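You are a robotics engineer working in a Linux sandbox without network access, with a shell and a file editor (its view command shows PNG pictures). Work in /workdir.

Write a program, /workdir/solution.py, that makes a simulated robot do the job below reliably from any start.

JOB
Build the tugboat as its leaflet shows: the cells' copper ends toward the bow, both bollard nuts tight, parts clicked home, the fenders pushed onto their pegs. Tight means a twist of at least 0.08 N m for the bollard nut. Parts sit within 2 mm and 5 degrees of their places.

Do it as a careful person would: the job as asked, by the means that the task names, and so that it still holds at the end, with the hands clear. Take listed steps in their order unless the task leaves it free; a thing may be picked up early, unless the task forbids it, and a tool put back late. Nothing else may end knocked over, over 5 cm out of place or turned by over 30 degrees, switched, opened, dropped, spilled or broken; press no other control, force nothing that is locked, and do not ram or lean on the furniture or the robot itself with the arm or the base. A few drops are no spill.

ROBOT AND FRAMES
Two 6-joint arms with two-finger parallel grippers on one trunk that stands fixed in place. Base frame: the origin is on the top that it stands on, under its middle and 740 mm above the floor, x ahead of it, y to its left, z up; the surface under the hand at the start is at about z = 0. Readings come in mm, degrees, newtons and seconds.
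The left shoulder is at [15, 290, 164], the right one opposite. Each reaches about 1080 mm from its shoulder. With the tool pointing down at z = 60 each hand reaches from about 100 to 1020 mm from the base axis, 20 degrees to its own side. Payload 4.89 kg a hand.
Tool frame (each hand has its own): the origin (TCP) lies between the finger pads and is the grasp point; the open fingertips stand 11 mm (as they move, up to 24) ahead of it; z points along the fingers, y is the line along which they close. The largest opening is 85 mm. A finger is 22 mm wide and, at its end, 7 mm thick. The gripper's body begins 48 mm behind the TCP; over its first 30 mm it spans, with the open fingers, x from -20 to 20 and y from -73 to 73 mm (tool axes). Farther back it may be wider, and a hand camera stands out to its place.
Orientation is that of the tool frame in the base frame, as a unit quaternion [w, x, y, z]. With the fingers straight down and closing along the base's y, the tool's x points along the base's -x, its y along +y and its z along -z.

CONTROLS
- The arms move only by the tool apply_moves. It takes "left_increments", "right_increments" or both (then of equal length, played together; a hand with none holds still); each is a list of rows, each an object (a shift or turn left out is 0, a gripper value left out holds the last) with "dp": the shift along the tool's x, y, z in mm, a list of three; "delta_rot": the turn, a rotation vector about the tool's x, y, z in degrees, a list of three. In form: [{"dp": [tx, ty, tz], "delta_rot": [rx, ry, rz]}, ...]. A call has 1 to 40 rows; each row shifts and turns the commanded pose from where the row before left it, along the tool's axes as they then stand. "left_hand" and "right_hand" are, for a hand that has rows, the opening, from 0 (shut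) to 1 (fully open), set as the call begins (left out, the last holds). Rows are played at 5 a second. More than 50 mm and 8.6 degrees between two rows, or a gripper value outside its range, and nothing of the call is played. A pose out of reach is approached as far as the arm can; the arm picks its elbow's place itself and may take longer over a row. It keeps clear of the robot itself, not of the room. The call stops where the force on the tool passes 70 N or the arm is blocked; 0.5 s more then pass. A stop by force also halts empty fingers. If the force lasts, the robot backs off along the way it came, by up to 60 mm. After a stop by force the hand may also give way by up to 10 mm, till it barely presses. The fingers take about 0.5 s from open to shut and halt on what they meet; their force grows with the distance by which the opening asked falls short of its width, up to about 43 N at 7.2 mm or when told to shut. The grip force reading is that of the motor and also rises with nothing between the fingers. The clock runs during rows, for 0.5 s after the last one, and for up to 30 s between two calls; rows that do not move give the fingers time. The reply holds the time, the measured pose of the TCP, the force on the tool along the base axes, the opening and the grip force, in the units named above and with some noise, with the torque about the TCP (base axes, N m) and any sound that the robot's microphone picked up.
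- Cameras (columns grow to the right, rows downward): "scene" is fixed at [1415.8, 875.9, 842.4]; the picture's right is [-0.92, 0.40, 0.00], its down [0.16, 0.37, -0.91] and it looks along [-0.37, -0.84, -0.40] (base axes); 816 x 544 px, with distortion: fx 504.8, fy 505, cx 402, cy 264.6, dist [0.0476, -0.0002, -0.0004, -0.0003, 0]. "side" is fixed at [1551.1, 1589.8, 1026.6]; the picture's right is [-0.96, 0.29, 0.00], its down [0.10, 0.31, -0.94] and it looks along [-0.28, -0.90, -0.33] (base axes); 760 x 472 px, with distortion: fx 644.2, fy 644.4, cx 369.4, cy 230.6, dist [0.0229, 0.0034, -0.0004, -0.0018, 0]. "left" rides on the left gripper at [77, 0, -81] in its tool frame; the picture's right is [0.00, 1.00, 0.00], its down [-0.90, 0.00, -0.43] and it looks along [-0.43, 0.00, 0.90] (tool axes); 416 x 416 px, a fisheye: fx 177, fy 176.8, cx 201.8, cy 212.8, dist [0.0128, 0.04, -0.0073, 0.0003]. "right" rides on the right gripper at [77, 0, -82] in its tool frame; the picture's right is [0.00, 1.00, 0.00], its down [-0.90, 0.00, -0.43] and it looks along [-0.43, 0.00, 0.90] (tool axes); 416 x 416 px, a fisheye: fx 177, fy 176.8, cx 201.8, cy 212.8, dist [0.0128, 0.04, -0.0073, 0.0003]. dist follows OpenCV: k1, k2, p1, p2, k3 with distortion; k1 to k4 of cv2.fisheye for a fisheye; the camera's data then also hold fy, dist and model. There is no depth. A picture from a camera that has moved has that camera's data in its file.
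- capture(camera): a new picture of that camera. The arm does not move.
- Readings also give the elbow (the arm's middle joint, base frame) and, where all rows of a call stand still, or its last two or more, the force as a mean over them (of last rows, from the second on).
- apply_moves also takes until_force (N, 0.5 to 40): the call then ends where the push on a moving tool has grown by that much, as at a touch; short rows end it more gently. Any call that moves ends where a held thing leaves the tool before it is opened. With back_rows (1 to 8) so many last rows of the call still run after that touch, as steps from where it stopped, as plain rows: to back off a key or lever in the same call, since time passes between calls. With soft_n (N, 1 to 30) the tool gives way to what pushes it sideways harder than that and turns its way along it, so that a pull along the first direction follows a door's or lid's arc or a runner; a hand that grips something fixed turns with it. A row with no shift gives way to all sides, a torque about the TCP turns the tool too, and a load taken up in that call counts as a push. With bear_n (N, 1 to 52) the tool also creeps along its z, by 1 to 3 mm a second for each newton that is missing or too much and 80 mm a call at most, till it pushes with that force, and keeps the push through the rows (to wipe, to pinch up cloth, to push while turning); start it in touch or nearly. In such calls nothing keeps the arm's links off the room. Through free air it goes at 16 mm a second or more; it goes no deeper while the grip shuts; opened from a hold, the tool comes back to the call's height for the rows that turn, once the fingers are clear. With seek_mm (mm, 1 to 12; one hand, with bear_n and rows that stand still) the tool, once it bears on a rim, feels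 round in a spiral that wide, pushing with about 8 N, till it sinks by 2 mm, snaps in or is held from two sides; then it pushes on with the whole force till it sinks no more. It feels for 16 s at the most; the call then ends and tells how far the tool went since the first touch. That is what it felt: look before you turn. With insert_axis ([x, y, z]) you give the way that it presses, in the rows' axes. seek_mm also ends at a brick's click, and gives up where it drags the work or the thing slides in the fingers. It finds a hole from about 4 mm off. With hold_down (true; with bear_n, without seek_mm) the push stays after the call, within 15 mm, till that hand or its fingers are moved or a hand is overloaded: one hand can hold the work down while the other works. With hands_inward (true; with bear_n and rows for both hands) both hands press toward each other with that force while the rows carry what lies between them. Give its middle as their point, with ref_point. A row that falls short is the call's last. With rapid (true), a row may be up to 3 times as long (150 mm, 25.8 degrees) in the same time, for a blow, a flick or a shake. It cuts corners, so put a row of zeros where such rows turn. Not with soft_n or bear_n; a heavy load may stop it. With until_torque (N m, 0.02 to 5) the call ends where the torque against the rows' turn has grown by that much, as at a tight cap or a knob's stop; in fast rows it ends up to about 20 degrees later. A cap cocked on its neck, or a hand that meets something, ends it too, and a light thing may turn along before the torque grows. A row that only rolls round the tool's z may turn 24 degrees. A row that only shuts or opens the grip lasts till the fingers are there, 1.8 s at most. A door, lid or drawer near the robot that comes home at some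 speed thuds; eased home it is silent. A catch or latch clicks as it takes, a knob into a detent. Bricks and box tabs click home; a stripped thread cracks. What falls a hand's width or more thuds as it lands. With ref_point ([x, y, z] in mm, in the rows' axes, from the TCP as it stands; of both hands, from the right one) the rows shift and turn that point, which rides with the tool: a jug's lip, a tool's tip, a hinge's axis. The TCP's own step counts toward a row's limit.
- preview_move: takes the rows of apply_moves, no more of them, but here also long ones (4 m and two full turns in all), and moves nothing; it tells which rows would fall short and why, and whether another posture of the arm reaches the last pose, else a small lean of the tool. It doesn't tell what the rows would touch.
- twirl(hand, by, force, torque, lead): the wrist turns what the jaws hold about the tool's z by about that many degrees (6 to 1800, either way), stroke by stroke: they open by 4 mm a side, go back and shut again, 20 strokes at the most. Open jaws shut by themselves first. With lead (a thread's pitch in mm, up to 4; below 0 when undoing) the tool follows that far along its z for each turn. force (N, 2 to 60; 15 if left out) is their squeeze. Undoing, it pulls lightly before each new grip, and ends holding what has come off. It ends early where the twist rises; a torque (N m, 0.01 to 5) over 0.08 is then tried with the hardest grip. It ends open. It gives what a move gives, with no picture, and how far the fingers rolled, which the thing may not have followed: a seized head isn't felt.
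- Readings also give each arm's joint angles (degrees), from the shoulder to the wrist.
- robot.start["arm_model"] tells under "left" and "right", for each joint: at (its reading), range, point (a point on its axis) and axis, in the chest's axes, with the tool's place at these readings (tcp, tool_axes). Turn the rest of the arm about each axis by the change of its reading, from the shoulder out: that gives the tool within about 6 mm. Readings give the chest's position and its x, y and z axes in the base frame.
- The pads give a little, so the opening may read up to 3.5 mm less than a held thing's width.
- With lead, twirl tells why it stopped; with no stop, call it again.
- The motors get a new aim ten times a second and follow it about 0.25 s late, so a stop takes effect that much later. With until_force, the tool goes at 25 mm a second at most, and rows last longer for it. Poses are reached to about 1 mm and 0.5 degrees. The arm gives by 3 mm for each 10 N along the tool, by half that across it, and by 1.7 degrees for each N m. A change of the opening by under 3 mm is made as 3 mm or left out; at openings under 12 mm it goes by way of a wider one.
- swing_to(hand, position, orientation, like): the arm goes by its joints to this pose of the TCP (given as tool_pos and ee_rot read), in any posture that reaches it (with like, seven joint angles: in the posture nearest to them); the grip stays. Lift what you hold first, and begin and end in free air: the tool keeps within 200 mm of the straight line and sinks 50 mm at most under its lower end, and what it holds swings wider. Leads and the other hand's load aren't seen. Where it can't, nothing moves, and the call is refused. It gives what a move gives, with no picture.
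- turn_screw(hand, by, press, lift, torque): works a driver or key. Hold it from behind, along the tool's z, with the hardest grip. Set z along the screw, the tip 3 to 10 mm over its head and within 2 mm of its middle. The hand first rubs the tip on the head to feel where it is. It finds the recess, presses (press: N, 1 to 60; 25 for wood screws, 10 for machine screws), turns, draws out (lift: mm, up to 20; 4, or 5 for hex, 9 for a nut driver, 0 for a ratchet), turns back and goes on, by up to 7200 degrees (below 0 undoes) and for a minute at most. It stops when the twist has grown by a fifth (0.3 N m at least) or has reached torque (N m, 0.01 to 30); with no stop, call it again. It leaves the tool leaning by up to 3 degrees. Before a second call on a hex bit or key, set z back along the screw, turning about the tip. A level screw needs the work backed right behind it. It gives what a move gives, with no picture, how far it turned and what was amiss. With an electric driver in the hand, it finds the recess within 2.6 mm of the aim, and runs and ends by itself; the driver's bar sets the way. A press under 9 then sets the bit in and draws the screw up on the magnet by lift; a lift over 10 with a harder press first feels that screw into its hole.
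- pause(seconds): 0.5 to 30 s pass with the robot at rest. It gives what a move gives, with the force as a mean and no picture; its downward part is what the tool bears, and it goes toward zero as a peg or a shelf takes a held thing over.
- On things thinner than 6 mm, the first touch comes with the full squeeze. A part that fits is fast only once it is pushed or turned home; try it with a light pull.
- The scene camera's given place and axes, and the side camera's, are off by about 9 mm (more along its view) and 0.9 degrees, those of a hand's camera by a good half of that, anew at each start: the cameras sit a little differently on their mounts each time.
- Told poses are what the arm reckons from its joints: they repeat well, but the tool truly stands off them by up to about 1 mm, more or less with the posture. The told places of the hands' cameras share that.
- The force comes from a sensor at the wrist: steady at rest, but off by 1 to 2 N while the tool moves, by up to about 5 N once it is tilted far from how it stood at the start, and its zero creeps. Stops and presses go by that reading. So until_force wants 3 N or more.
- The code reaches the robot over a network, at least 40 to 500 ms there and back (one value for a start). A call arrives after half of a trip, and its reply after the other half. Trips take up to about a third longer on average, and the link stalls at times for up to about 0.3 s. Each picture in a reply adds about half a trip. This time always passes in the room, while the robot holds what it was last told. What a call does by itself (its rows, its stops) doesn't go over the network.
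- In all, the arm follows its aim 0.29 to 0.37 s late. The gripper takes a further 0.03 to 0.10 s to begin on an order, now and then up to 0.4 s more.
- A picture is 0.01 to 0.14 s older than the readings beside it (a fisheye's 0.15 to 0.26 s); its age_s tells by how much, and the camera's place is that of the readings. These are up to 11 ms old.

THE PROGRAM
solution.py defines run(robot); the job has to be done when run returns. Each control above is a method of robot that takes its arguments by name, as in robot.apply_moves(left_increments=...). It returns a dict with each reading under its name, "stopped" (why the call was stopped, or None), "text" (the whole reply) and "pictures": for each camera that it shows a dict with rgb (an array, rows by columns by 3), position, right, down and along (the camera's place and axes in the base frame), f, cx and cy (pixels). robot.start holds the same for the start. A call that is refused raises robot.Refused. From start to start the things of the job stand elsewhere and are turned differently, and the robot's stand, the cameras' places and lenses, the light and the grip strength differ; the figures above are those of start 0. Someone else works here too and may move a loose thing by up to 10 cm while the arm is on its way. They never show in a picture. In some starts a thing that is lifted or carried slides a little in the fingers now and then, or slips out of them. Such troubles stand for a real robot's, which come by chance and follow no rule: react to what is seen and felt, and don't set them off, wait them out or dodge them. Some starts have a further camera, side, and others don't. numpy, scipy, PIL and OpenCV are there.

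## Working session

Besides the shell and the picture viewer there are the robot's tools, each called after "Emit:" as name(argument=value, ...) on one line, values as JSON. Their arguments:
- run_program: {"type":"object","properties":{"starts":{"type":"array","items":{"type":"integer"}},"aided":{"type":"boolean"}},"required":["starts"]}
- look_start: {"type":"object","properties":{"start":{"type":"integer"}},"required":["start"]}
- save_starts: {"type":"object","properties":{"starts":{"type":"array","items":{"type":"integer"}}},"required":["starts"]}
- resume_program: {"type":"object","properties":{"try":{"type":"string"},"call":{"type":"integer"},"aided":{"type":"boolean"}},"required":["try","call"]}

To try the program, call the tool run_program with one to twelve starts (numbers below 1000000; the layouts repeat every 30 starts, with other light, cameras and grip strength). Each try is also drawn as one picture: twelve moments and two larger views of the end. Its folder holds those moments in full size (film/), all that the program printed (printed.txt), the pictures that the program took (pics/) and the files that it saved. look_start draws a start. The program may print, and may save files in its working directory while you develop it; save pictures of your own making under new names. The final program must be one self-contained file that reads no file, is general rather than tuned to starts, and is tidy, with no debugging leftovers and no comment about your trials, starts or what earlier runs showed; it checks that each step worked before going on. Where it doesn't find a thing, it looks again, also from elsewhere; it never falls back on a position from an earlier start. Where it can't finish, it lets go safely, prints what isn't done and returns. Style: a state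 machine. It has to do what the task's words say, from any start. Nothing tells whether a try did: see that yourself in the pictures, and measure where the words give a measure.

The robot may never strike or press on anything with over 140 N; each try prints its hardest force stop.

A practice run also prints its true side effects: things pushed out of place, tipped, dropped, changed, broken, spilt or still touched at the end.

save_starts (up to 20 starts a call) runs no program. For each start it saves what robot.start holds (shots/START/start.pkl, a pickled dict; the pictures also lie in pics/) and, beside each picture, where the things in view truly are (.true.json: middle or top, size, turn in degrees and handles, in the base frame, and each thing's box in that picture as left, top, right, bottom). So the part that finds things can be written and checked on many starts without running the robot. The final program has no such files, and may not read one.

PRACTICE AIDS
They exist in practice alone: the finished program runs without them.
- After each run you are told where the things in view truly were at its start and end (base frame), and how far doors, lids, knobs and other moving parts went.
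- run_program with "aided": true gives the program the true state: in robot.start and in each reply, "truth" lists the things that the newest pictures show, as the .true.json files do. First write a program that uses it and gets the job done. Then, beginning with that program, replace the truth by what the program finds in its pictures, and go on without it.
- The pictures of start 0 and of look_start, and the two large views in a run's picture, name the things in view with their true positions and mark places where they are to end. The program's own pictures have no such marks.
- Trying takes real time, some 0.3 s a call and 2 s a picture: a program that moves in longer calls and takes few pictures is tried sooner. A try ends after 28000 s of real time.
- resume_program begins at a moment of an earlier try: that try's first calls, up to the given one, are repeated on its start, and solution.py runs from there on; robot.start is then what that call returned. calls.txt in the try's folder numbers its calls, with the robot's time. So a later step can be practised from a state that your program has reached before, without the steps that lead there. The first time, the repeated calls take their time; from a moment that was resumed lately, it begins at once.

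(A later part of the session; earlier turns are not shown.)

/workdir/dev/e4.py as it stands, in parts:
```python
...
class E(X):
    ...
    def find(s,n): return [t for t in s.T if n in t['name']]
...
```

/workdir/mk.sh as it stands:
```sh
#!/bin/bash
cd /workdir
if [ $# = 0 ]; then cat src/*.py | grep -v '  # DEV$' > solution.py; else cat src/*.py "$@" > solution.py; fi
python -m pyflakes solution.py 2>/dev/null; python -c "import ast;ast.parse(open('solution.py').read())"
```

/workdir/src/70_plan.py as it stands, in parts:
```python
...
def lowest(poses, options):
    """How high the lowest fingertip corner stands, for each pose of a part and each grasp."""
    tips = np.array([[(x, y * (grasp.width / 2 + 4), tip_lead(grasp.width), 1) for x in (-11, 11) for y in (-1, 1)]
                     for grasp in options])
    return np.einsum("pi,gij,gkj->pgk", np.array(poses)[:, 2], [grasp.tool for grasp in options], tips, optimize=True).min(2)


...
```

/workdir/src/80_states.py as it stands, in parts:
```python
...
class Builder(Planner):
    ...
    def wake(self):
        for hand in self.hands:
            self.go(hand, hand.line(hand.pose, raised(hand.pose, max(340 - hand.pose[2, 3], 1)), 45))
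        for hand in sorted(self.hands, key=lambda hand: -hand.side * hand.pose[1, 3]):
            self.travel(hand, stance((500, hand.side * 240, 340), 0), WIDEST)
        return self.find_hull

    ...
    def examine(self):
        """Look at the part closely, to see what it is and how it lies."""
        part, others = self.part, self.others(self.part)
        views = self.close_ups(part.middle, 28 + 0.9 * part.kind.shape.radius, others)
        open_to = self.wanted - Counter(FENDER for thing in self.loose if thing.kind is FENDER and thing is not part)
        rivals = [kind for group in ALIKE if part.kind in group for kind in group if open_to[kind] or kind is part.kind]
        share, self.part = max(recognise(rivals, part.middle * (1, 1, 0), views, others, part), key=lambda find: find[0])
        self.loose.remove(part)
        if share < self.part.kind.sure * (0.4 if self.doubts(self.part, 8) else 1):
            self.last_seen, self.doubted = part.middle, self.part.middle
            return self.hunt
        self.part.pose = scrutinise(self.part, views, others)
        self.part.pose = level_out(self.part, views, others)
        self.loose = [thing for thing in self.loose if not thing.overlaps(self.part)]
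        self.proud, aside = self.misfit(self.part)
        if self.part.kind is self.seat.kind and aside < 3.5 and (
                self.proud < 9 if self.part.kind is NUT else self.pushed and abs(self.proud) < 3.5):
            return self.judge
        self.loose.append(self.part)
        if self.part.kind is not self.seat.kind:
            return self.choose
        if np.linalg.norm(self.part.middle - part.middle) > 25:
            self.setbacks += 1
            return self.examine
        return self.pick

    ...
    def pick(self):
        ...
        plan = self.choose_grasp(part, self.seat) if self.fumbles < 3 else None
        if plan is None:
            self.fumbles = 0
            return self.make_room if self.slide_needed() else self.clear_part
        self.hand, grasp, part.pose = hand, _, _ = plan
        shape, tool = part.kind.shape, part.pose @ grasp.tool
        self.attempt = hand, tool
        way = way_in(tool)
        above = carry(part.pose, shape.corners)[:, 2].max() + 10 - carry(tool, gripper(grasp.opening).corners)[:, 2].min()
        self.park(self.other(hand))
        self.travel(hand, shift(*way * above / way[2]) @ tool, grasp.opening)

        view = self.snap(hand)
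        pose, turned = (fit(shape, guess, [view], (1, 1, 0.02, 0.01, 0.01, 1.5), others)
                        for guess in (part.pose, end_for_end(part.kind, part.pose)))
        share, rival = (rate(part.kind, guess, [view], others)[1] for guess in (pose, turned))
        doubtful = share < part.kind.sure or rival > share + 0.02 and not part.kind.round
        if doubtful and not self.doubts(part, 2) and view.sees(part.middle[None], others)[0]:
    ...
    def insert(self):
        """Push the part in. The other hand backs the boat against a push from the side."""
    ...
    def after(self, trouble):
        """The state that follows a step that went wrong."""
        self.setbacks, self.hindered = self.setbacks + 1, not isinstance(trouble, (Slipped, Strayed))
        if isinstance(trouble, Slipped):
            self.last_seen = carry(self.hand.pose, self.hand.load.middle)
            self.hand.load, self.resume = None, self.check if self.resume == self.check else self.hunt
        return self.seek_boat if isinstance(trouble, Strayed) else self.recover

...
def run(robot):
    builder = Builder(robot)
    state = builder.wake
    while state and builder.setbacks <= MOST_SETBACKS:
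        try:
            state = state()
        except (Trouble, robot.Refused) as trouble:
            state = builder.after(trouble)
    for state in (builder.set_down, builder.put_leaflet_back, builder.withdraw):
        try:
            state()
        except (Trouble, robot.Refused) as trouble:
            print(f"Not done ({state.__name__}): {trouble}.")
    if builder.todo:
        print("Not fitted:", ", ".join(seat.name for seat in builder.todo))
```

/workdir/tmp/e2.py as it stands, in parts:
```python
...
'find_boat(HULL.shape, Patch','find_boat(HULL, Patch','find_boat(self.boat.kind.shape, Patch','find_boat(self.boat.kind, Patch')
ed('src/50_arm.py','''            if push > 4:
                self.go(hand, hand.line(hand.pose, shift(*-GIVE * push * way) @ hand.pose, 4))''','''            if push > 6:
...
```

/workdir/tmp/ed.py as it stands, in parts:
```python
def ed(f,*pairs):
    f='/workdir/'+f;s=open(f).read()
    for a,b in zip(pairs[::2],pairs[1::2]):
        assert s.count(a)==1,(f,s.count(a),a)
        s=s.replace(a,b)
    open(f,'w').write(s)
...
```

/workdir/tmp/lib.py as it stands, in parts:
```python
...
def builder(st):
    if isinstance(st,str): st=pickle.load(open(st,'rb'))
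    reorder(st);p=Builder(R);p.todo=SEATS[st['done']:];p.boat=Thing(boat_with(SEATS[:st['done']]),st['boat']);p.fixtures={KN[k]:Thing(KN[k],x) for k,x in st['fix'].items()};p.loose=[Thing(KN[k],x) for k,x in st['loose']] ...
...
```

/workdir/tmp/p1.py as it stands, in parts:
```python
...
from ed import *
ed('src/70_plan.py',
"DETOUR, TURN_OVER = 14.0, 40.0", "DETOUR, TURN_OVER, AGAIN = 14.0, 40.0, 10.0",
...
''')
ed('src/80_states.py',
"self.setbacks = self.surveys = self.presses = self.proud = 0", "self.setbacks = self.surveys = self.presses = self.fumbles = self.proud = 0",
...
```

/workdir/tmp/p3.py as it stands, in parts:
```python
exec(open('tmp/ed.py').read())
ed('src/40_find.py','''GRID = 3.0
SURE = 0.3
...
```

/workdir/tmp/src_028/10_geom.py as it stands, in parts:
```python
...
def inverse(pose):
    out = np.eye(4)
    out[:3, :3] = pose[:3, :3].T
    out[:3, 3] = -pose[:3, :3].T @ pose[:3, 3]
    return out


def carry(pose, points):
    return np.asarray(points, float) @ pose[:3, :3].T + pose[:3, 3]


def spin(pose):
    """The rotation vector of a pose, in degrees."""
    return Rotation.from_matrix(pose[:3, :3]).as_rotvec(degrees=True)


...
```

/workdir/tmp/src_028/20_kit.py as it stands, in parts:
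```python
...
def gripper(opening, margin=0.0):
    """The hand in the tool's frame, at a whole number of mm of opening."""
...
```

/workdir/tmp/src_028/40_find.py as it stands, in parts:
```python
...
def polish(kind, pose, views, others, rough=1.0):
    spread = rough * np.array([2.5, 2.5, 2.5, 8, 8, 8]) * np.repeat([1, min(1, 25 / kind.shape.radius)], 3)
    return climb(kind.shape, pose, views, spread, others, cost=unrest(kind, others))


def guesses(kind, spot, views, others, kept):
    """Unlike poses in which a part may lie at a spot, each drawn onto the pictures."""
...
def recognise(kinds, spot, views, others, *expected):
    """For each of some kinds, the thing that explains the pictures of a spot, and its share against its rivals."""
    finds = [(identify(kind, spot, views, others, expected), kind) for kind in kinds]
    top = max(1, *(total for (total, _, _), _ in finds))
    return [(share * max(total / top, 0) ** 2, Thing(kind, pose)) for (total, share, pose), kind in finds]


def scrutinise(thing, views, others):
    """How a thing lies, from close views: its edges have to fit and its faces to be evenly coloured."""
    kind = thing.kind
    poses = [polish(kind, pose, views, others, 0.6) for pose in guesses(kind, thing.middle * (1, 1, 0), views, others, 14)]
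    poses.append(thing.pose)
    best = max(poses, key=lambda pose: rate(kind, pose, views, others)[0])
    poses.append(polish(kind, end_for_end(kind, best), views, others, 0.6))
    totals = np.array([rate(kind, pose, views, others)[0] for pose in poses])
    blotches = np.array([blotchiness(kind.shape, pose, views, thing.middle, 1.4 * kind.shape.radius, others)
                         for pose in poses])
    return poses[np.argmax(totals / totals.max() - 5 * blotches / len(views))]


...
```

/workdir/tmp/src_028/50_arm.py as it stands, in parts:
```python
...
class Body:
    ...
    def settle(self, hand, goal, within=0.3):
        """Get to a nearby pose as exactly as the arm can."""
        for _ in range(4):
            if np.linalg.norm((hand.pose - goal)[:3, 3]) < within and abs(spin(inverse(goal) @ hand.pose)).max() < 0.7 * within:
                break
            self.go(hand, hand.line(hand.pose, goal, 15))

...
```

```bash
cd /workdir && cat > tmp/p2.py <<'EOF'
import sys; sys.path.insert(0,'tmp')
from ed import *
ed('src/40_find.py',
'''    poses = [polish(kind, pose, views, others, 0.6) for pose in guesses(kind, thing.middle * (1, 1, 0), views, others, 14)]
    poses.append(thing.pose)
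''','''    rough = guesses(kind, thing.middle * (1, 1, 0), views, others, 14)
    poses = [polish(kind, pose, views, others, 0.6) for pose in rough] + [thing.pose]
''')
ed('src/50_arm.py',
'''        for hand in self.hands:
            if hand.load and ("left the tool" in (reply["stopped"] or "") or hand.opening < 0.7 * hand.grasp.width - 2.5):
''','''        lost = "left the tool" in (reply["stopped"] or "")
        for hand in self.hands:
            if hand.load and (lost or hand.opening < 0.7 * hand.grasp.width - 2.5):
''',
'''            if np.linalg.norm((hand.pose - goal)[:3, 3]) < within and abs(spin(inverse(goal) @ hand.pose)).max() < 0.7 * within:
''','''            miss = inverse(goal) @ hand.pose
            if np.linalg.norm(miss[:3, 3]) < within and abs(spin(miss)).max() < 0.7 * within:
''')
ed('src/70_plan.py',
'''    return np.einsum("pi,gij,gkj->pgk", np.array(poses)[:, 2], [grasp.tool for grasp in options], tips, optimize=True).min(2)
''','''    tools = [grasp.tool for grasp in options]
    return np.einsum("pi,gij,gkj->pgk", np.array(poses)[:, 2], tools, tips, optimize=True).min(2)
''')
ed('src/80_states.py',
'''        share, self.part = max(recognise(rivals, part.middle * (1, 1, 0), views, others, part), key=lambda find: find[0])
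''','''        finds = recognise(rivals, part.middle * (1, 1, 0), views, others, part)
        share, self.part = max(finds, key=lambda find: find[0])
''',
'''        above = carry(part.pose, shape.corners)[:, 2].max() + 10 - carry(tool, gripper(grasp.opening).corners)[:, 2].min()
''','''        tips = carry(tool, gripper(grasp.opening).corners)[:, 2].min()
        above = carry(part.pose, shape.corners)[:, 2].max() + 10 - tips
''',
'''            state = builder.after(trouble)
''','''            print(f"Setback ({state.__name__}): {trouble}.")
            state = builder.after(trouble)
''')
EOF
python tmp/p2.py && ./mk.sh dev/hook.py; ls runs/028_start129/*.st | tail -22; tail -32 runs/028_start129/trace.txt | cut -c1-170; cat src/30_view.py
```

```text
runs/028_start129/c0079_0.st
runs/028_start129/c0151_1.st
runs/028_start129/c0228_2.st
runs/028_start129/c0262_3.st
runs/028_start129/c0280_3.st
runs/028_start129/c0315_4.st
runs/028_start129/c0362_5.st
runs/028_start129/c0405_6.st
runs/028_start129/c0450_7.st
runs/028_start129/c0533_8.st
runs/028_start129/c0588_9.st
runs/028_start129/c0623_10.st
runs/028_start129/c0678_11.st
runs/028_start129/c0717_12.st
runs/028_start129/c0752_13.st
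runs/028_start129/c0789_14.st
runs/028_start129/c0827_15.st
runs/028_start129/c0871_16.st
runs/028_start129/c0919_17.st
runs/028_start129/c0961_18.st
  pick>route v262 cpu46 r tilt 0 yaw 121 load [ 0.2  0.  13.4] ry [ 69. -69.  69.]
    feel3.5 r at [ 575.2 -263.1   36.4] F[-0.1  0.2 -0.4] w9.1 row 6 (right hand): TOUCH 
  lay_down>examine v263 cpu0 
  examine>pick v263 cpu2 fender [ 574.7 -263.    23.1] up [-1.0, -0.0, 0.0] dtrue [ 0.3  0.  -0.1] tilt 90
    feel6 r at [ 575.2 -263.1   36.2] F[0.  0.  0.1] w39.9  
    grip 0 -> w23.1 at [ 575.2 -263.1   36.2] F[ 0.   0.  -0.2]
  pick>route v266 cpu37 r tilt 0 yaw -0 load [ 0.4  0.  13.1] ry [  0. -90.   0.]
    feel3.5 r at [ 575.9 -263.8   36.1] F[0.4 0.3 1.2] w22.8  
  lay_down>examine v267 cpu0 
  examine>pick v267 cpu2 fender [ 575.  -263.4   23. ] up [-1.0, 0.0, -0.0] dtrue [ 0.   0.4 -0. ] tilt 90
    feel6 r at [ 575.4 -263.6   36.8] F[ 0.   0.6 -0.5] w23.1  
    grip 0 -> w9.1 at [ 575.4 -263.6   36.7] F[-0.1  0.6 -0.4]
  pick>route v270 cpu42 r tilt 0 yaw -92 load [ 0.3  0.  13.7] ry [ 69. -69.  69.]
    feel3.5 r at [ 605.9 -227.7   36.6] F[0.5 0.2 0.1] w9.1 row 6 (right hand): TOUCH 
  lay_down>examine v271 cpu1 
  examine>pick v271 cpu2 fender [ 605.7 -227.7   23. ] up [-1.0, -0.0, 0.0] dtrue [ 0.3 -0.3 -0. ] tilt 90
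    feel6 r at [ 606.6 -227.6   35.2] F[-0.6  0.6 -0.5] w40.2  
    grip 0 -> w22.8 at [ 606.5 -227.5   36.3] F[-0.2  0.6  0.5]
  pick>route v274 cpu36 r tilt 1 yaw -151 load [-0.2  0.  13.3] ry [ 0. 90.  0.]
    feel3.5 r at [ 604.7 -227.    36.6] F[0.2 0.7 0.3] w22.8 row 6 (right hand): TOUCH 
  lay_down>examine v275 cpu0 
  examine>pick v275 cpu2 fender [ 605.  -226.5   23.1] up [-1.0, -0.0, 0.0] dtrue [-0.   0.5 -0.1] tilt 90
    feel6 r at [ 605.4 -226.8   35.5] F[-0.1  0.6 -0.3] w39.9  
    grip 0 -> w22.8 at [ 605.6 -225.8   35.5] F[ 0.2  0.1 -0.6]
  pick>route v278 cpu36 r tilt 0 yaw -150 load [-0.3  0.  12.4] ry [  0. -90.   0.]
    feel3.5 r at [ 605.9 -227.    35.5] F[0.2 0.1 0.5] w22.8 row 6 (right hand): TOUCH 
  lay_down>examine v279 cpu0 
  set_down>None v279 cpu0 
    feel4.0 l at [193.8 232.  137.6] F[1.3 1.2 0.8] w0.0  
    feel25 l at [202.8 157.1 136.2] F[0.5 1.5 1. ] w0.0  
  put_leaflet_back>None v279 cpu0 leaflet [293.6 -51.7] 7.7
  withdraw>None v281 cpu0 

# ---------------------------------------------------------------------------------------------
# Pictures, and fitting shapes to them
# ---------------------------------------------------------------------------------------------

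# How the paints look under neutral light. A colour is given by its redness, its yellowness and its
# brightness against the surroundings; a paint by streaks: share, both ends, spread of tint and light.
LOOKS = {
    MAT: [(0.85, (-0.14, 0.09, -0.05), (-0.16, 0.09, 0.05), 0.018, 0.12),
          (0.15, (-0.09, 0.16, -0.1), (-0.2, 0.08, -0.3), 0.03, 0.25)],
    BENCH: [(0.7, (-0.01, 0.04, -0.05), (-0.02, 0.02, 0.08), 0.017, 0.12),
            (0.3, (-0.02, 0, -0.05), (0.08, 0.17, 0), 0.025, 0.18)],
    WHITE: [(0.5, (0, 0.05, 0.2), (0, 0, 0.9), 0.025, 0.2),
            (0.5, (0.06, 0.12, 0.3), (-0.05, 0.12, -0.3), 0.03, 0.2)],
    BLACK: [(0.6, (0.06, 0.07, -1.1), (0.02, 0.03, -0.5), 0.025, 0.35),
            (0.3, (-0.07, 0.08, -1.4), (-0.03, 0.07, -0.3), 0.08, 0.2),
            (0.15, (0.03, 0.05, -0.4), (0, 0.02, 0.5), 0.025, 0.3)],
    YELLOW: [(0.8, (0, 0.35, 0.3), (0.32, 1.11, -0.2), 0.045, 0.32),
             (0.2, (-0.02, 0.08, 0.6), (0, 0.35, 0.3), 0.04, 0.3)],
    RED: [(1, (0.33, 0.22, -0.1), (1.37, 0.66, -0.12), 0.04, 0.3)],
    GREEN: [(1, (-0.3, 0.15, -0.09), (-0.75, 0.22, -0.35), 0.055, 0.3)],
    COPPER: [(1, (0.08, 0.28, -0.1), (0.64, 0.92, -0.36), 0.057, 0.33)],
    TAN: [(0.3, (0, 0, 0.55), (0, 0.2, 0.25), 0.03, 0.2),
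          (0.7, (-0.04, 0.17, 0.2), (0.35, 0.6, -0.05), 0.03, 0.25)],
    STEEL: [(0.4, (0, 0, 0.9), (0.05, 0.1, 0), 0.03, 0.25),
            (0.6, (-0.19, 0.09, -0.65), (0.03, 0.05, -0.2), 0.035, 0.25)],
    BLUE: [(1, (-0.03, -0.2, 0.3), (-0.5, -1.17, -0.54), 0.045, 0.35)],
    CREAM: [(1, (-0.01, 0.04, 0.7), (0.02, 0.22, -0.3), 0.04, 0.2)],
    GREY: [(1, (0.01, 0.02, 0.6), (0.02, 0.04, -0.2), 0.025, 0.25)],
    WOOD: [(1, (0.2, 0.2, 0.1), (0.9, 0.7, -0.2), 0.15, 0.35)],
}
MAT_TINT = np.array([0.95, 1.11, 0.94])
COLOUR_AXES = (np.linspace(-1.5, 2.0, 141), np.linspace(-1.6, 1.3, 88), np.linspace(-1.8, 1.2, 16))


def streak(colours, start, end, tint, light):
    """The density, at these colours, of a paint that lies between two colours."""
    spread = np.array([tint, tint, light])
    way, off = np.subtract(end, start) / spread, (colours - start) / spread
    off = off - np.clip(off @ way / (way @ way), 0, 1)[:, None] * way
    return (1 + (off ** 2).sum(1) / 6) ** -4.5 / spread.prod() / (1 + np.linalg.norm(way) / 2.7)


@functools.lru_cache(maxsize=None)
def densities():
    """For each paint, how common each colour is on it."""
    grid = np.stack(np.meshgrid(*COLOUR_AXES, indexing="ij"), -1).reshape(-1, 3)
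    table = np.full((NOTHING + 1, len(grid)), 0.02, np.float32)
    for paint, streaks in LOOKS.items():
        table[paint] += sum(share * streak(grid, *rest) for share, *rest in streaks)
    table[ANY], table[NOTHING] = table[WHITE:ANY].max(0), table[:ANY].mean(0)
    return table


def sample(image, uv):
    """Bilinear values of an image at any array of pixel places."""
    flat = np.asarray(uv, np.float32).reshape(-1, 2)
    count = len(flat)
    rows = np.resize(flat, (count // 1024 + 1, 1024, 2)) if count else np.zeros((1, 1, 2), np.float32)
    values = cv2.remap(image, rows, None, cv2.INTER_LINEAR, borderMode=cv2.BORDER_REPLICATE)
    return values.reshape(-1, *image.shape[2:])[:count].reshape(*np.shape(uv)[:-1], *image.shape[2:])


def sureness(strength):
    return strength ** 2 / (strength ** 2 + 0.07 ** 2)


@dataclass(eq=False)
class Camera:
    """What has been learnt about a hand camera: how it sits on its mount, and its colour cast."""
    mount: np.ndarray = field(default_factory=lambda: np.eye(4))
    cast: np.ndarray = field(default_factory=lambda: np.ones(3))


class View:
    """A picture from a hand camera, with the place it was taken from."""

    FIELD = 63.0
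    WAYS = 8

    def __init__(self, picture, camera, tool, opening):
        self.rgb = np.asarray(picture["rgb"], np.uint8)
        self.focal = np.array([picture["f"], picture["fy"]])
        self.centre = np.array([picture["cx"], picture["cy"]])
        self.bend = np.array(picture["dist"], float)
        self.told = shift(*picture["position"])
        axes = np.column_stack([picture[key] for key in ("right", "down", "along")])
        self.told[:3, :3] = Rotation.from_matrix(axes).as_matrix()
        self.camera, self.tool, self.opening = camera, tool, round(min(opening, WIDEST))
        self.smooth = cv2.GaussianBlur(self.rgb.astype(np.float32), (0, 0), 0.6)
        self.level = cv2.GaussianBlur(self.smooth.mean(2), (0, 0), 2.0) + 25
        self.carried = [(gripper(self.opening, 0.5), tool)]
        self.layers, self.drawn = {}, None

    @property
    def pose(self):
        return self.told @ self.camera.mount

    @property
    def eye(self):
        return self.pose[:3, 3]

    def _bent(self, theta):
        k, t2 = self.bend, theta * theta
        return theta * (1 + t2 * (k[0] + t2 * (k[1] + t2 * (k[2] + t2 * k[3]))))

    def pixels(self, points):
        pose = self.pose
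        local = (points - pose[:3, 3]) @ pose[:3, :3]
        out = np.maximum(np.hypot(local[..., 0], local[..., 1]), 1e-9)
        scale = self._bent(np.minimum(np.arctan2(out, local[..., 2]), 1.6)) / out
        return local[..., :2] * scale[..., None] * self.focal + self.centre

    def flow(self, points):
        """The pixels of points, and how these move with each axis of space."""
        uv = self.pixels(points + np.vstack([np.zeros(3), 0.2 * np.eye(3)])[:, None])
        return uv[0], ((uv[1:] - uv[0]) / 0.2).transpose(1, 2, 0)

    def shows(self, points):
        """Which points lie in the lens's field and are not behind the gripper."""
        pose = self.pose
        inside = unit(points - pose[:3, 3]) @ pose[:3, 2] > np.cos(np.radians(self.FIELD))
        inside[inside] = ~hidden(points[inside], pose[:3, 3], *self.carried[0])
        return inside

    def features(self):
        """Redness, yellowness and brightness against the surroundings, for each pixel."""
        whiteness = np.clip((self.smooth.min(2, keepdims=True) - 215) / 35, 0, 1)
        rgb = self.smooth / (self.camera.cast.astype(np.float32) ** (1 - whiteness))
        grey = rgb.mean(2) + 8
        small = cv2.resize(np.minimum(grey, 255).astype(np.uint8), None, fx=0.25, fy=0.25)
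        around = cv2.resize(cv2.medianBlur(small, 21), grey.shape[::-1])
        brightness = np.log(grey / np.maximum(around, 8)) + 0.35 * whiteness[..., 0] ** 2
        red, green, blue = rgb.transpose(2, 0, 1)
        return (red - green) / grey, ((red + green) / 2 - blue) / grey, brightness

    def colours(self):
        """Each pixel's column in the table of densities."""
        index = 0
        for values, axis in zip(self.features(), COLOUR_AXES):
            cell = np.clip(np.rint((values - axis[0]) / (axis[1] - axis[0])), 0, len(axis) - 1)
            index = index * len(axis) + cell.astype(np.int32)
        return index.ravel()

    def ridges(self):
        """For each of a few directions and each pixel, how surely an edge is crossed there."""
        du, dv = (cv2.Sobel(self.smooth, cv2.CV_32F, *d, scale=0.125) for d in ((1, 0), (0, 1)))
        uu, uv, vv = ((a * b).sum(2) for a, b in ((du, du), (du, dv), (dv, dv)))
        maps = []
        for c, s in circle((0, 0), 1, 2 * self.WAYS)[:self.WAYS].astype(np.float32):
            over = np.maximum(c * c * uu + 2 * c * s * uv + s * s * vv, 0)
            steep = np.sqrt(over) - 0.8 * np.sqrt(np.maximum(uu + vv - over, 0))
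            maps.append((255 * sureness(np.maximum(steep, 0) / self.level)).astype(np.uint8).ravel())
        return np.array(maps)

    def rays(self):
        """The directions, in the camera's frame, of every other pixel of every other row."""
        v, u = np.mgrid[:self.level.shape[0]:2, :self.level.shape[1]:2] + 0.5
        flat = (np.column_stack([u.ravel(), v.ravel()]) - self.centre) / self.focal
        thetas = np.linspace(0, 1.5, 100)
        theta = np.interp(np.linalg.norm(flat, axis=1), self._bent(thetas), thetas)[:, None]
        return np.hstack([unit(flat) * np.sin(theta), np.cos(theta)]).astype(np.float32)

    def backdrop(self, others):
        """For each pixel, how far off the known (shape, pose) pairs are, and their paint."""
        others = [*others, *self.carried]
        keys = [(shape, (inverse(pose) @ self.pose).tobytes()) for shape, pose in others]
        if self.drawn is None or self.drawn[0] != keys:
            depths, paints = np.full(len(self.rays), np.inf, np.float32), np.full(len(self.rays), NOTHING, np.uint8)
            for key, (shape, pose) in zip(keys, others):
                if key not in self.layers:
                    depth, paint = sight(np.zeros(3), self.rays, [(shape, inverse(self.pose) @ pose)])
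                    met = np.flatnonzero(np.isfinite(depth)).astype(np.int32)
                    self.layers[key] = met, depth[met].astype(np.float32), paint[met].astype(np.uint8)
                met, depth, paint = self.layers[key]
                first = depth < depths[met]
                depths[met[first]], paints[met[first]] = depth[first], paint[first]
            rows, columns = self.level.shape
            self.drawn = keys, *(a.reshape(rows // 2, columns // 2).repeat(2, 0).repeat(2, 1).ravel()
                                 for a in (depths, paints))
        return self.drawn[1:]

    def sees(self, points, others):
        """Which points are shown and not behind any of the known things."""
        depths = self.backdrop(others)[0][self.cells(self.pixels(points))]
        return self.shows(points) & (depths > np.linalg.norm(points - self.eye, axis=1) - 4)

    def odds(self, paints, cells, others):
        """How much the pixels speak for these paints rather than for what is known to be there."""
        table, colours = densities(), self.colours[cells]
        otherwise = 0.7 * table[self.backdrop(others)[1][cells], colours] + 0.3 * table[NOTHING, colours]
        return np.log(np.minimum(table[paints, colours] / otherwise, 12) + 0.1)

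    def bare(self, others):
        """Which pixels should show nothing but plain mat or bench."""
        paints = self.backdrop(others)[1].reshape(self.level.shape)
        return ((cv2.morphologyEx(paints, cv2.MORPH_GRADIENT, np.ones((7, 7))) == 0) & (paints <= BENCH)).ravel()

    def cells(self, uv):
        """Flat indices of the nearest pixels."""
        rows, columns = self.level.shape
        whole = (uv + 0.5).astype(np.int32)
        return np.clip(whole[..., 1], 0, rows - 1) * columns + np.clip(whole[..., 0], 0, columns - 1)

    def find_edges(self, uv, across, reach):
        """How far along its normal the picture's edge lies from each pixel, and how sure that is."""
        steps = np.arange(-reach - 1.5, reach + 1.6, 0.5)
        places = uv[:, None] + across[:, None] * steps[:, None]
        beside = np.column_stack([across[:, 1], -across[:, 0]])[:, None]
        left, middle, right = (sample(self.smooth, places + k * beside) for k in (-1, 0, 1))
        profile = (left + 2 * middle + right) / 4
        over = np.linalg.norm(profile[:, 4:] - profile[:, :-4], axis=-1) / 2
        steep = np.maximum(over - 0.3 * np.linalg.norm(right - left, axis=-1)[:, 2:-2], 0)
        peak = (steep[:, 1:-1] >= steep[:, :-2]) & (steep[:, 1:-1] > steep[:, 2:])
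        strength = steep[:, 1:-1] / sample(self.level, uv)[:, None]
        merit = peak * np.sqrt(strength) * np.exp(-0.5 * (steps[3:-3] / (0.7 * reach)) ** 2)
        best, rows = merit.argmax(1), np.arange(len(uv))
        before, at, after = (steep[rows, best + k] for k in range(3))
        fine = 0.5 * (before - after) / np.minimum(before - 2 * at + after, -1e-6)
        return steps[best + 3] + 0.5 * np.clip(fine, -1, 1), peak[rows, best] * sureness(strength[rows, best])


def sight(eye, rays, others):
    """How far each ray goes before it meets one of some (shape, pose) pairs, and the paint there."""
    depths, paints = np.full(len(rays), np.inf), np.full(len(rays), NOTHING)
    for shape, pose in others:
        middle = carry(pose, shape.middle) - eye
        near = np.flatnonzero(middle @ middle - np.maximum(rays @ middle, 0) ** 2 < shape.radius ** 2)
        if len(near):
            depth, paint = shape.cast(carry(inverse(pose), eye), rays[near] @ pose[:3, :3])
            first = depth < depths[near]
            depths[near[first]], paints[near[first]] = depth[first], paint[first]
    return depths, paints


def hidden(points, eye, shape, pose):
    return sight(eye, unit(points - eye), [(shape, pose)])[0] < np.linalg.norm(points - eye, axis=1) - 1.5


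class Outline:
    """The edge points of a placed shape that a view shows."""

    def __init__(self, shape, pose, view, others=()):
        eye = carry(inverse(pose), view.eye)
        points, ways = shape.edges(eye)
        beside = np.cross(ways, unit(points - eye))
        both_sides = points + 0.45 * unit(beside) * np.array([1, -1])[:, None, None]
        depth, paints = (a.reshape(2, -1) for a in shape.cast(eye, unit(both_sides.reshape(-1, 3) - eye)))
        seen = depth.max(0) > np.linalg.norm(points - eye, axis=1) - 0.7
        seen &= np.linalg.norm(beside, axis=1) > 0.25
        seen[seen] = view.sees(carry(pose, points[seen]), others)
        self.index = np.flatnonzero(seen)
        self.points = carry(pose, points[seen])
        self.uv, self.flow = view.flow(self.points)
        way = np.einsum("nij,nj->ni", self.flow, ways[seen] @ pose[:3, :3].T)
        self.length = np.linalg.norm(way, axis=1) * shape.spacing
        self.across = unit(way[:, ::-1] * (1, -1))
        self.contrast = paints[0, seen] != paints[1, seen]

    def equations(self, view, reach, about):
        """Rows, pixel errors and weights that tie a small motion about a point to the picture."""
        error, sure = view.find_edges(self.uv, self.across, reach)
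        gradient = np.einsum("ni,nij->nj", self.across, self.flow)
        rows = np.hstack([gradient, np.radians(np.cross(self.points - about, gradient))])
        return rows, error, sure * np.where(self.contrast, 1.0, 0.35) / (1 + (error / (0.3 * reach)) ** 2)


def displaced(uv, flow, levers, steps):
    """The pixels of points after each of many small motions."""
    motion = np.concatenate([flow, np.radians(np.cross(levers[:, None], flow))], axis=2)
    moves = steps.astype(np.float32) @ motion.reshape(-1, 6).T.astype(np.float32)
    return uv.astype(np.float32) + moves.reshape(len(steps), -1, 2)


def scores(shape, pose, views, steps=np.zeros((1, 6)), others=()):
    """How well the pictures bear out a shape after each small step, and the most they could."""
    about = carry(pose, shape.middle)
    total, most = np.zeros(len(steps)), 0.0
    for view in views:
        edge = Outline(shape, pose, view, others)
        cells = view.cells(displaced(edge.uv, edge.flow, edge.points - about, steps))
        way = np.rint(np.arctan2(edge.across[:, 1], edge.across[:, 0]) / np.pi * view.WAYS).astype(int)
        weight, bar = edge.length * np.where(edge.contrast, 1, 0.5), np.where(edge.contrast, 0.4, 0.25)
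        total += (view.ridges[way % view.WAYS, cells] / np.float32(255) - bar) @ weight
        most += (1 - bar) @ weight

        eye = carry(inverse(pose), view.eye)
        skin = shape.skin[((eye - shape.skin[:, :3]) * shape.skin[:, 3:6]).sum(1) > 0]
        thinning = 1 + len(skin) // 400
        skin = skin[::thinning]
        points = carry(pose, skin[:, :3])
        seen = view.sees(points, others) & ~hidden(points, view.eye, shape, pose) & (skin[:, 7] != ANY)
        skin, points = skin[seen], points[seen]
        uv, flow = view.flow(points)
        normals = skin[:, 3:6] @ pose[:3, :3].T
        pixels = np.abs((np.cross(flow[:, 0], flow[:, 1]) * normals).sum(1)) * skin[:, 6] * thinning
        cells = view.cells(displaced(uv, flow, points - about, steps))
        pixels *= min(0.1, 0.3 * edge.length.sum() / (pixels.sum() + 1))
        paints, behind = skin[:, 7].astype(int), view.backdrop(others)[1][view.cells(uv)]
        total += view.odds(paints, cells, others) @ pixels
        most += np.select([behind == paints, (behind == BENCH) & (paints == STEEL)], [0, 0.6], 2) @ pixels
    return total, most


def blotchiness(shape, pose, views, middle, reach, others):
    """How uneven the pictures' colours are within each face of a placed shape, and in the ground round it."""
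    disc = np.array([uv for uv in itertools.product(np.linspace(-reach, reach, 64), repeat=2) if np.hypot(*uv) < reach])
    total = 0.0
    for view in views:
        sideways = unit(np.cross(middle - view.eye, view.pose[:3, 1]))
        points = middle + disc @ np.array([sideways, np.cross(unit(middle - view.eye), sideways)])
        points = points[view.shows(points)]
        uv, eye, rays = view.pixels(points), carry(inverse(pose), view.eye), unit(points - view.eye) @ pose[:3, :3]
        behind, labels = (layer[view.cells(uv)] for layer in view.backdrop(others))
        depths, labels = shape.cast(eye, rays)[0], labels.astype(int)
        met = depths < behind + 4
        labels[met] = NOTHING + 1 + shape.faces(eye + rays[met] * depths[met, None])
        colours = np.log(sample(view.smooth, uv) + 15)
        colours += 6 * (colours - colours.mean(1, keepdims=True))
        means = np.column_stack([np.bincount(labels, channel) / np.bincount(labels).clip(1) for channel in colours.T])
        total += np.log(np.linalg.norm(colours - means[labels], axis=1).sum() + 1)
    return total


def fit(shape, pose, views, slack, others=(), reaches=(2.5, 2, 1.5), axes=np.eye(3)):
    """Draw a pose onto the pictures' edges. Slack is how far it may go along and about the axes."""
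    frame = np.kron(np.eye(2), axes)
    prior = frame @ np.diag(3 / np.square(slack)) @ frame.T
    gone = np.zeros(6)
    for reach in reaches:
        about = carry(pose, shape.middle)
        normal, pull = prior.copy(), -prior @ gone
        for view in views:
            rows, error, weight = Outline(shape, pose, view, others).equations(view, reach, about)
            normal += (rows.T * weight) @ rows
            pull += rows.T @ (weight * error)
        step = np.linalg.solve(normal, pull)
        pose, gone = nudge(pose, step, about), gone + step
    return pose


def climb(shape, pose, views, spread, others=(), rounds=5, cost=None, axes=np.eye(3)):
    """Search round a pose, ever more finely, for the one that the pictures bear out best."""
    dice = np.random.default_rng(0)
    for level in range(rounds):
        throws = dice.normal(size=(400, 6)) * (dice.random((400, 6)) < 0.7) * np.sign(spread)
        throws[0] = 0
        steps = (throws * spread * 0.65 ** level) @ np.kron(np.eye(2), axes.T)
        total, most = scores(shape, pose, views, steps, others)
        if cost:
            total = total - most * cost(pose, steps)
        best = np.argsort(-total)[:8]
        alike = best[(np.abs(throws[best] - throws[best[0]]) <= 1.5).all(1)]
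        pose = nudge(pose, steps[alike].mean(0), carry(pose, shape.middle))
    return pose


def calibrate(shape, pose, views):
    """Correct a camera's mount from its views of a standing thing, and return that thing's pose."""
    camera, about = views[0].camera, carry(pose, shape.middle)
    slack = np.array([20, 20, 0.3, 0.02, 0.02, 10, 6, 6, 6, 1, 1, 1])
    marks = shape.corners[::20]
    seen = [climb(shape, pose, [view], [8, 8, 5, 1, 1, 1.5], rounds=7) for view in views]
    pixels = np.array([view.pixels(carry(place, marks)) for view, place in zip(views, seen)])

    def misses(step):
        camera.mount = nudge(np.eye(4), step[6:], np.zeros(3))
        points = carry(nudge(pose, step[:6], about), marks)
        return np.append(np.array([view.pixels(points) for view in views]) - pixels, step / slack)

    gone = least_squares(misses, np.zeros(12), loss="soft_l1", x_scale=slack).x
    misses(gone)
    pose = nudge(pose, gone[:6], about)
    prior = np.diag(3 / slack ** 2)
    for reach in (4, 3, 2.5, 2, 2, 1.5, 1.5):
        about = carry(pose, shape.middle)
        normal, pull = prior.copy(), -prior @ gone
        for view in views:
            rows, error, weight = Outline(shape, pose, view).equations(view, reach, about)
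            from_eye = rows[:, 3:] + np.radians(np.cross(about - view.eye, rows[:, :3]))
            rows = np.hstack([rows, -rows[:, :3] @ view.pose[:3, :3], -from_eye @ view.pose[:3, :3]])
            normal += (rows.T * weight) @ rows
            pull += rows.T @ (weight * error)
        step = np.linalg.solve(normal, pull)
        pose, gone = nudge(pose, step[:6], about), gone + step
        camera.mount = camera.mount @ nudge(np.eye(4), step[6:], np.zeros(3))
    return pose
```

```bash
cd /workdir && cat tmp/t7.py && sed -n '/== 18/,$p' runs/028_start129/trace.txt | head -12 | cut -c1-170
```

```text
exec(open('tmp/lib.py').read())
d,i=sys.argv[1],int(sys.argv[2])
v=run_views(d,f'{i:03d}*')[0];p=builder(v.state)
if len(sys.argv)>3: exec(sys.argv[3])
print(v.name,p.seat.name,[(t.kind.name,t.middle.round()) for t in p.loose], 'boat',p.boat.pose[:3,3].round(1),heading(p.boat.pose[:2,0]))
for part in [t for t in p.loose if t.kind is p.seat.kind]:
    t0=time.process_time();plan=p.choose_grasp(part,p.seat);dt=time.process_time()-t0
    if plan is None: print(part.middle,'none',dt);continue
    h,g,pose=plan;T=pose@g.tool
    print(part.middle,part.pose[2,:3].round(2),h.name,g.width,g.opening,'slant',round(slant(T)),'yaw',round(heading(-T[:2,0])),'cpu',round(dt),'tcp',T[:3,3].round(1))
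    h.load=Thing(part.kind,inverse(g.tool));h.grasp=g;p.hand=h;h.pose=raised(T,25);p.loose.remove(part)
    t0=time.process_time();n=p.route().__name__;print('   ->',n,round(time.process_time()-t0))
    if n=='lay_down':
        t0=time.process_time();c,ps=p.place_to_lay(np.inf,True);print('   lay',c,ps is not None and (ps[:3,3].round(),ps[2,:3].round(2),round(slant(ps@g.tool))),round(time.process_time()-t0))
    p.loose.append(part);h.load=None
== 18 aft port fender call 961 t2214
  examine>pick v215 cpu2 fender [ 459.8 -305.5   27.2] up [-1.0, 0.02, 0.02] dtrue [ 0.2 -0.5 -0.2] tilt 90
    feel6 r at [ 459.8 -306.1   46.5] F[0.5 0.9 0. ] w39.9  
    grip 0 -> w22.8 at [ 460.3 -305.2   46.2] F[ 0.6  0.  -0.8]
  pick>route v218 cpu27 r tilt 1 yaw 1 load [ 0.3  0.  19. ] ry [ 0. 90.  0.]
    feel3.5 r at [ 527.5 -287.4   42.3] F[ 0.2 -0.2 -0.1] w22.8 row 6 (right hand): TOUCH 
  lay_down>examine v219 cpu0 
  examine>pick v219 cpu2 fender [ 526.9 -287.3   23. ] up [-1.0, -0.0, 0.0] dtrue [ 0.1  0.3 -0. ] tilt 90
    feel6 r at [ 527.8 -287.4   35.9] F[0.3 0.  0. ] w39.9  
    grip 0 -> w22.8 at [ 527.7 -287.3   35.8] F[ 0.   0.1 -0.3]
  pick>route v222 cpu30 r tilt 0 yaw -151 load [-0.2  0.  12.8] ry [ 0. 90.  0.]
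    feel3.5 r at [ 527.5 -287.2   36. ] F[0.1 0.3 2.4] w22.8  
```

```bash
cd /workdir && export OMP_NUM_THREADS=1 OPENBLAS_NUM_THREADS=1; (timeout 500 python tmp/t7.py 028_start129 222 'p.laid=1' > tmp/o1.txt 2>&1 &) ; timeout 500 python tmp/t7.py 028_start129 222 'p.laid=2'; sleep 5; cat tmp/o1.txt
```

```text
v222_r_pick aft port fender [('fender', array([ 527., -287.,   23.]))] boat [ 475.1 -103.4    9.3] 89.37703782478638
[ 526.89 -287.33   23.05] [ 1.  0. -0.] right 28 40 slant 7 yaw 29 cpu 38 tcp [ 518.9 -291.8   38.9]
   -> align 0
v222_r_pick aft port fender [('fender', array([ 527., -287.,   23.]))] boat [ 475.1 -103.4    9.3] 89.37703782478638
[ 526.89 -287.33   23.05] [ 1.  0. -0.] right 28 40 slant 7 yaw 29 cpu 37 tcp [ 518.9 -291.8   38.9]
   -> align 0
```

```bash
cd /workdir && for d in runs/02[2-8]_start*; do s=${d##*start}; echo "$(basename $d) L$((s%30)) $(grep -c '^==' $d/trace.txt 2>/dev/null) $(grep -h 'Not fitted' $d/printed.txt | cut -c1-40)"; done | column -c 200; du -sh runs; df -h /workdir | tail -1
```

```text
16G	runs
/dev/vda        252G   18G   65G  21% /bash: column: command not found
```

```bash
cd /workdir && for d in runs/02[2-8]_start*; do s=${d##*start}; printf "%s L%d %s %s | " $(basename $d | sed 's/_start/:/') $((s%30)) $(grep -c '^==' $d/trace.txt 2>/dev/null) "$(grep -h 'Not fitted' $d/printed.txt | cut -c12-24)"; done; echo; ./mk.sh dev/hook.py; ls dev
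```

```text
022:32 L2 21  | 022:33 L3 31  mast, forwar | 022:34 L4 23  | 022:38 L8 19  | 022:41 L11 21  | 022:45 L15 26  smokestack,  | 022:47 L17 19  | 022:49 L19 26  | 023:33 L3 0  | 023:34 L4 0  | 024:33 L3 0  | 024:34 L4 0  | 025:40 L10 22  | 025:42 L12 21  | 025:44 L14 13  aft slug, po | 025:46 L16 9  stern nut, w | 025:48 L18 20  | 025:50 L20 18  forward port | 025:52 L22 17  forward star | 025:53 L23 21  | 026:31 L1 13  smokestack,  | 026:35 L5 16  motor, deck, | 026:44 L14 19  | 026:46 L16 19  | 026:50 L20 12  aft slug, po | 026:52 L22 20  | 026:54 L24 19  | 026:55 L25 20  | 026:56 L26 19  | 026:57 L27 21  | 026:58 L28 20  | 026:59 L29 19  | 027:60 L0 17  | 027:61 L1 13  | 027:62 L2 8  | 027:63 L3 17  | 027:64 L4 11  | 027:65 L5 18  | 027:66 L6 16  | 027:67 L7 12  | 027:68 L8 17  | 027:69 L9 12  | 027:70 L10 7  | 027:71 L11 14  | 028:120 L0 30  | 028:121 L1 21  | 028:125 L5 20  | 028:126 L6 20  | 028:127 L7 19  | 028:129 L9 20  aft port fen | 028:133 L13 20  | 028:140 L20 19  | 028:143 L23 7  forward slug | 028:144 L24 7  forward slug | 028:147 L27 7  forward slug | 028:149 L29 8  forward slug | 
e1.py
e10.py
e2.py
e3.py
e4.py
e5.py
e6.py
e7.py
e8.py
e9.py
hook.py
lock0
lock1
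lock2
lock3
plan.txt
t1.py
xlib.py
```

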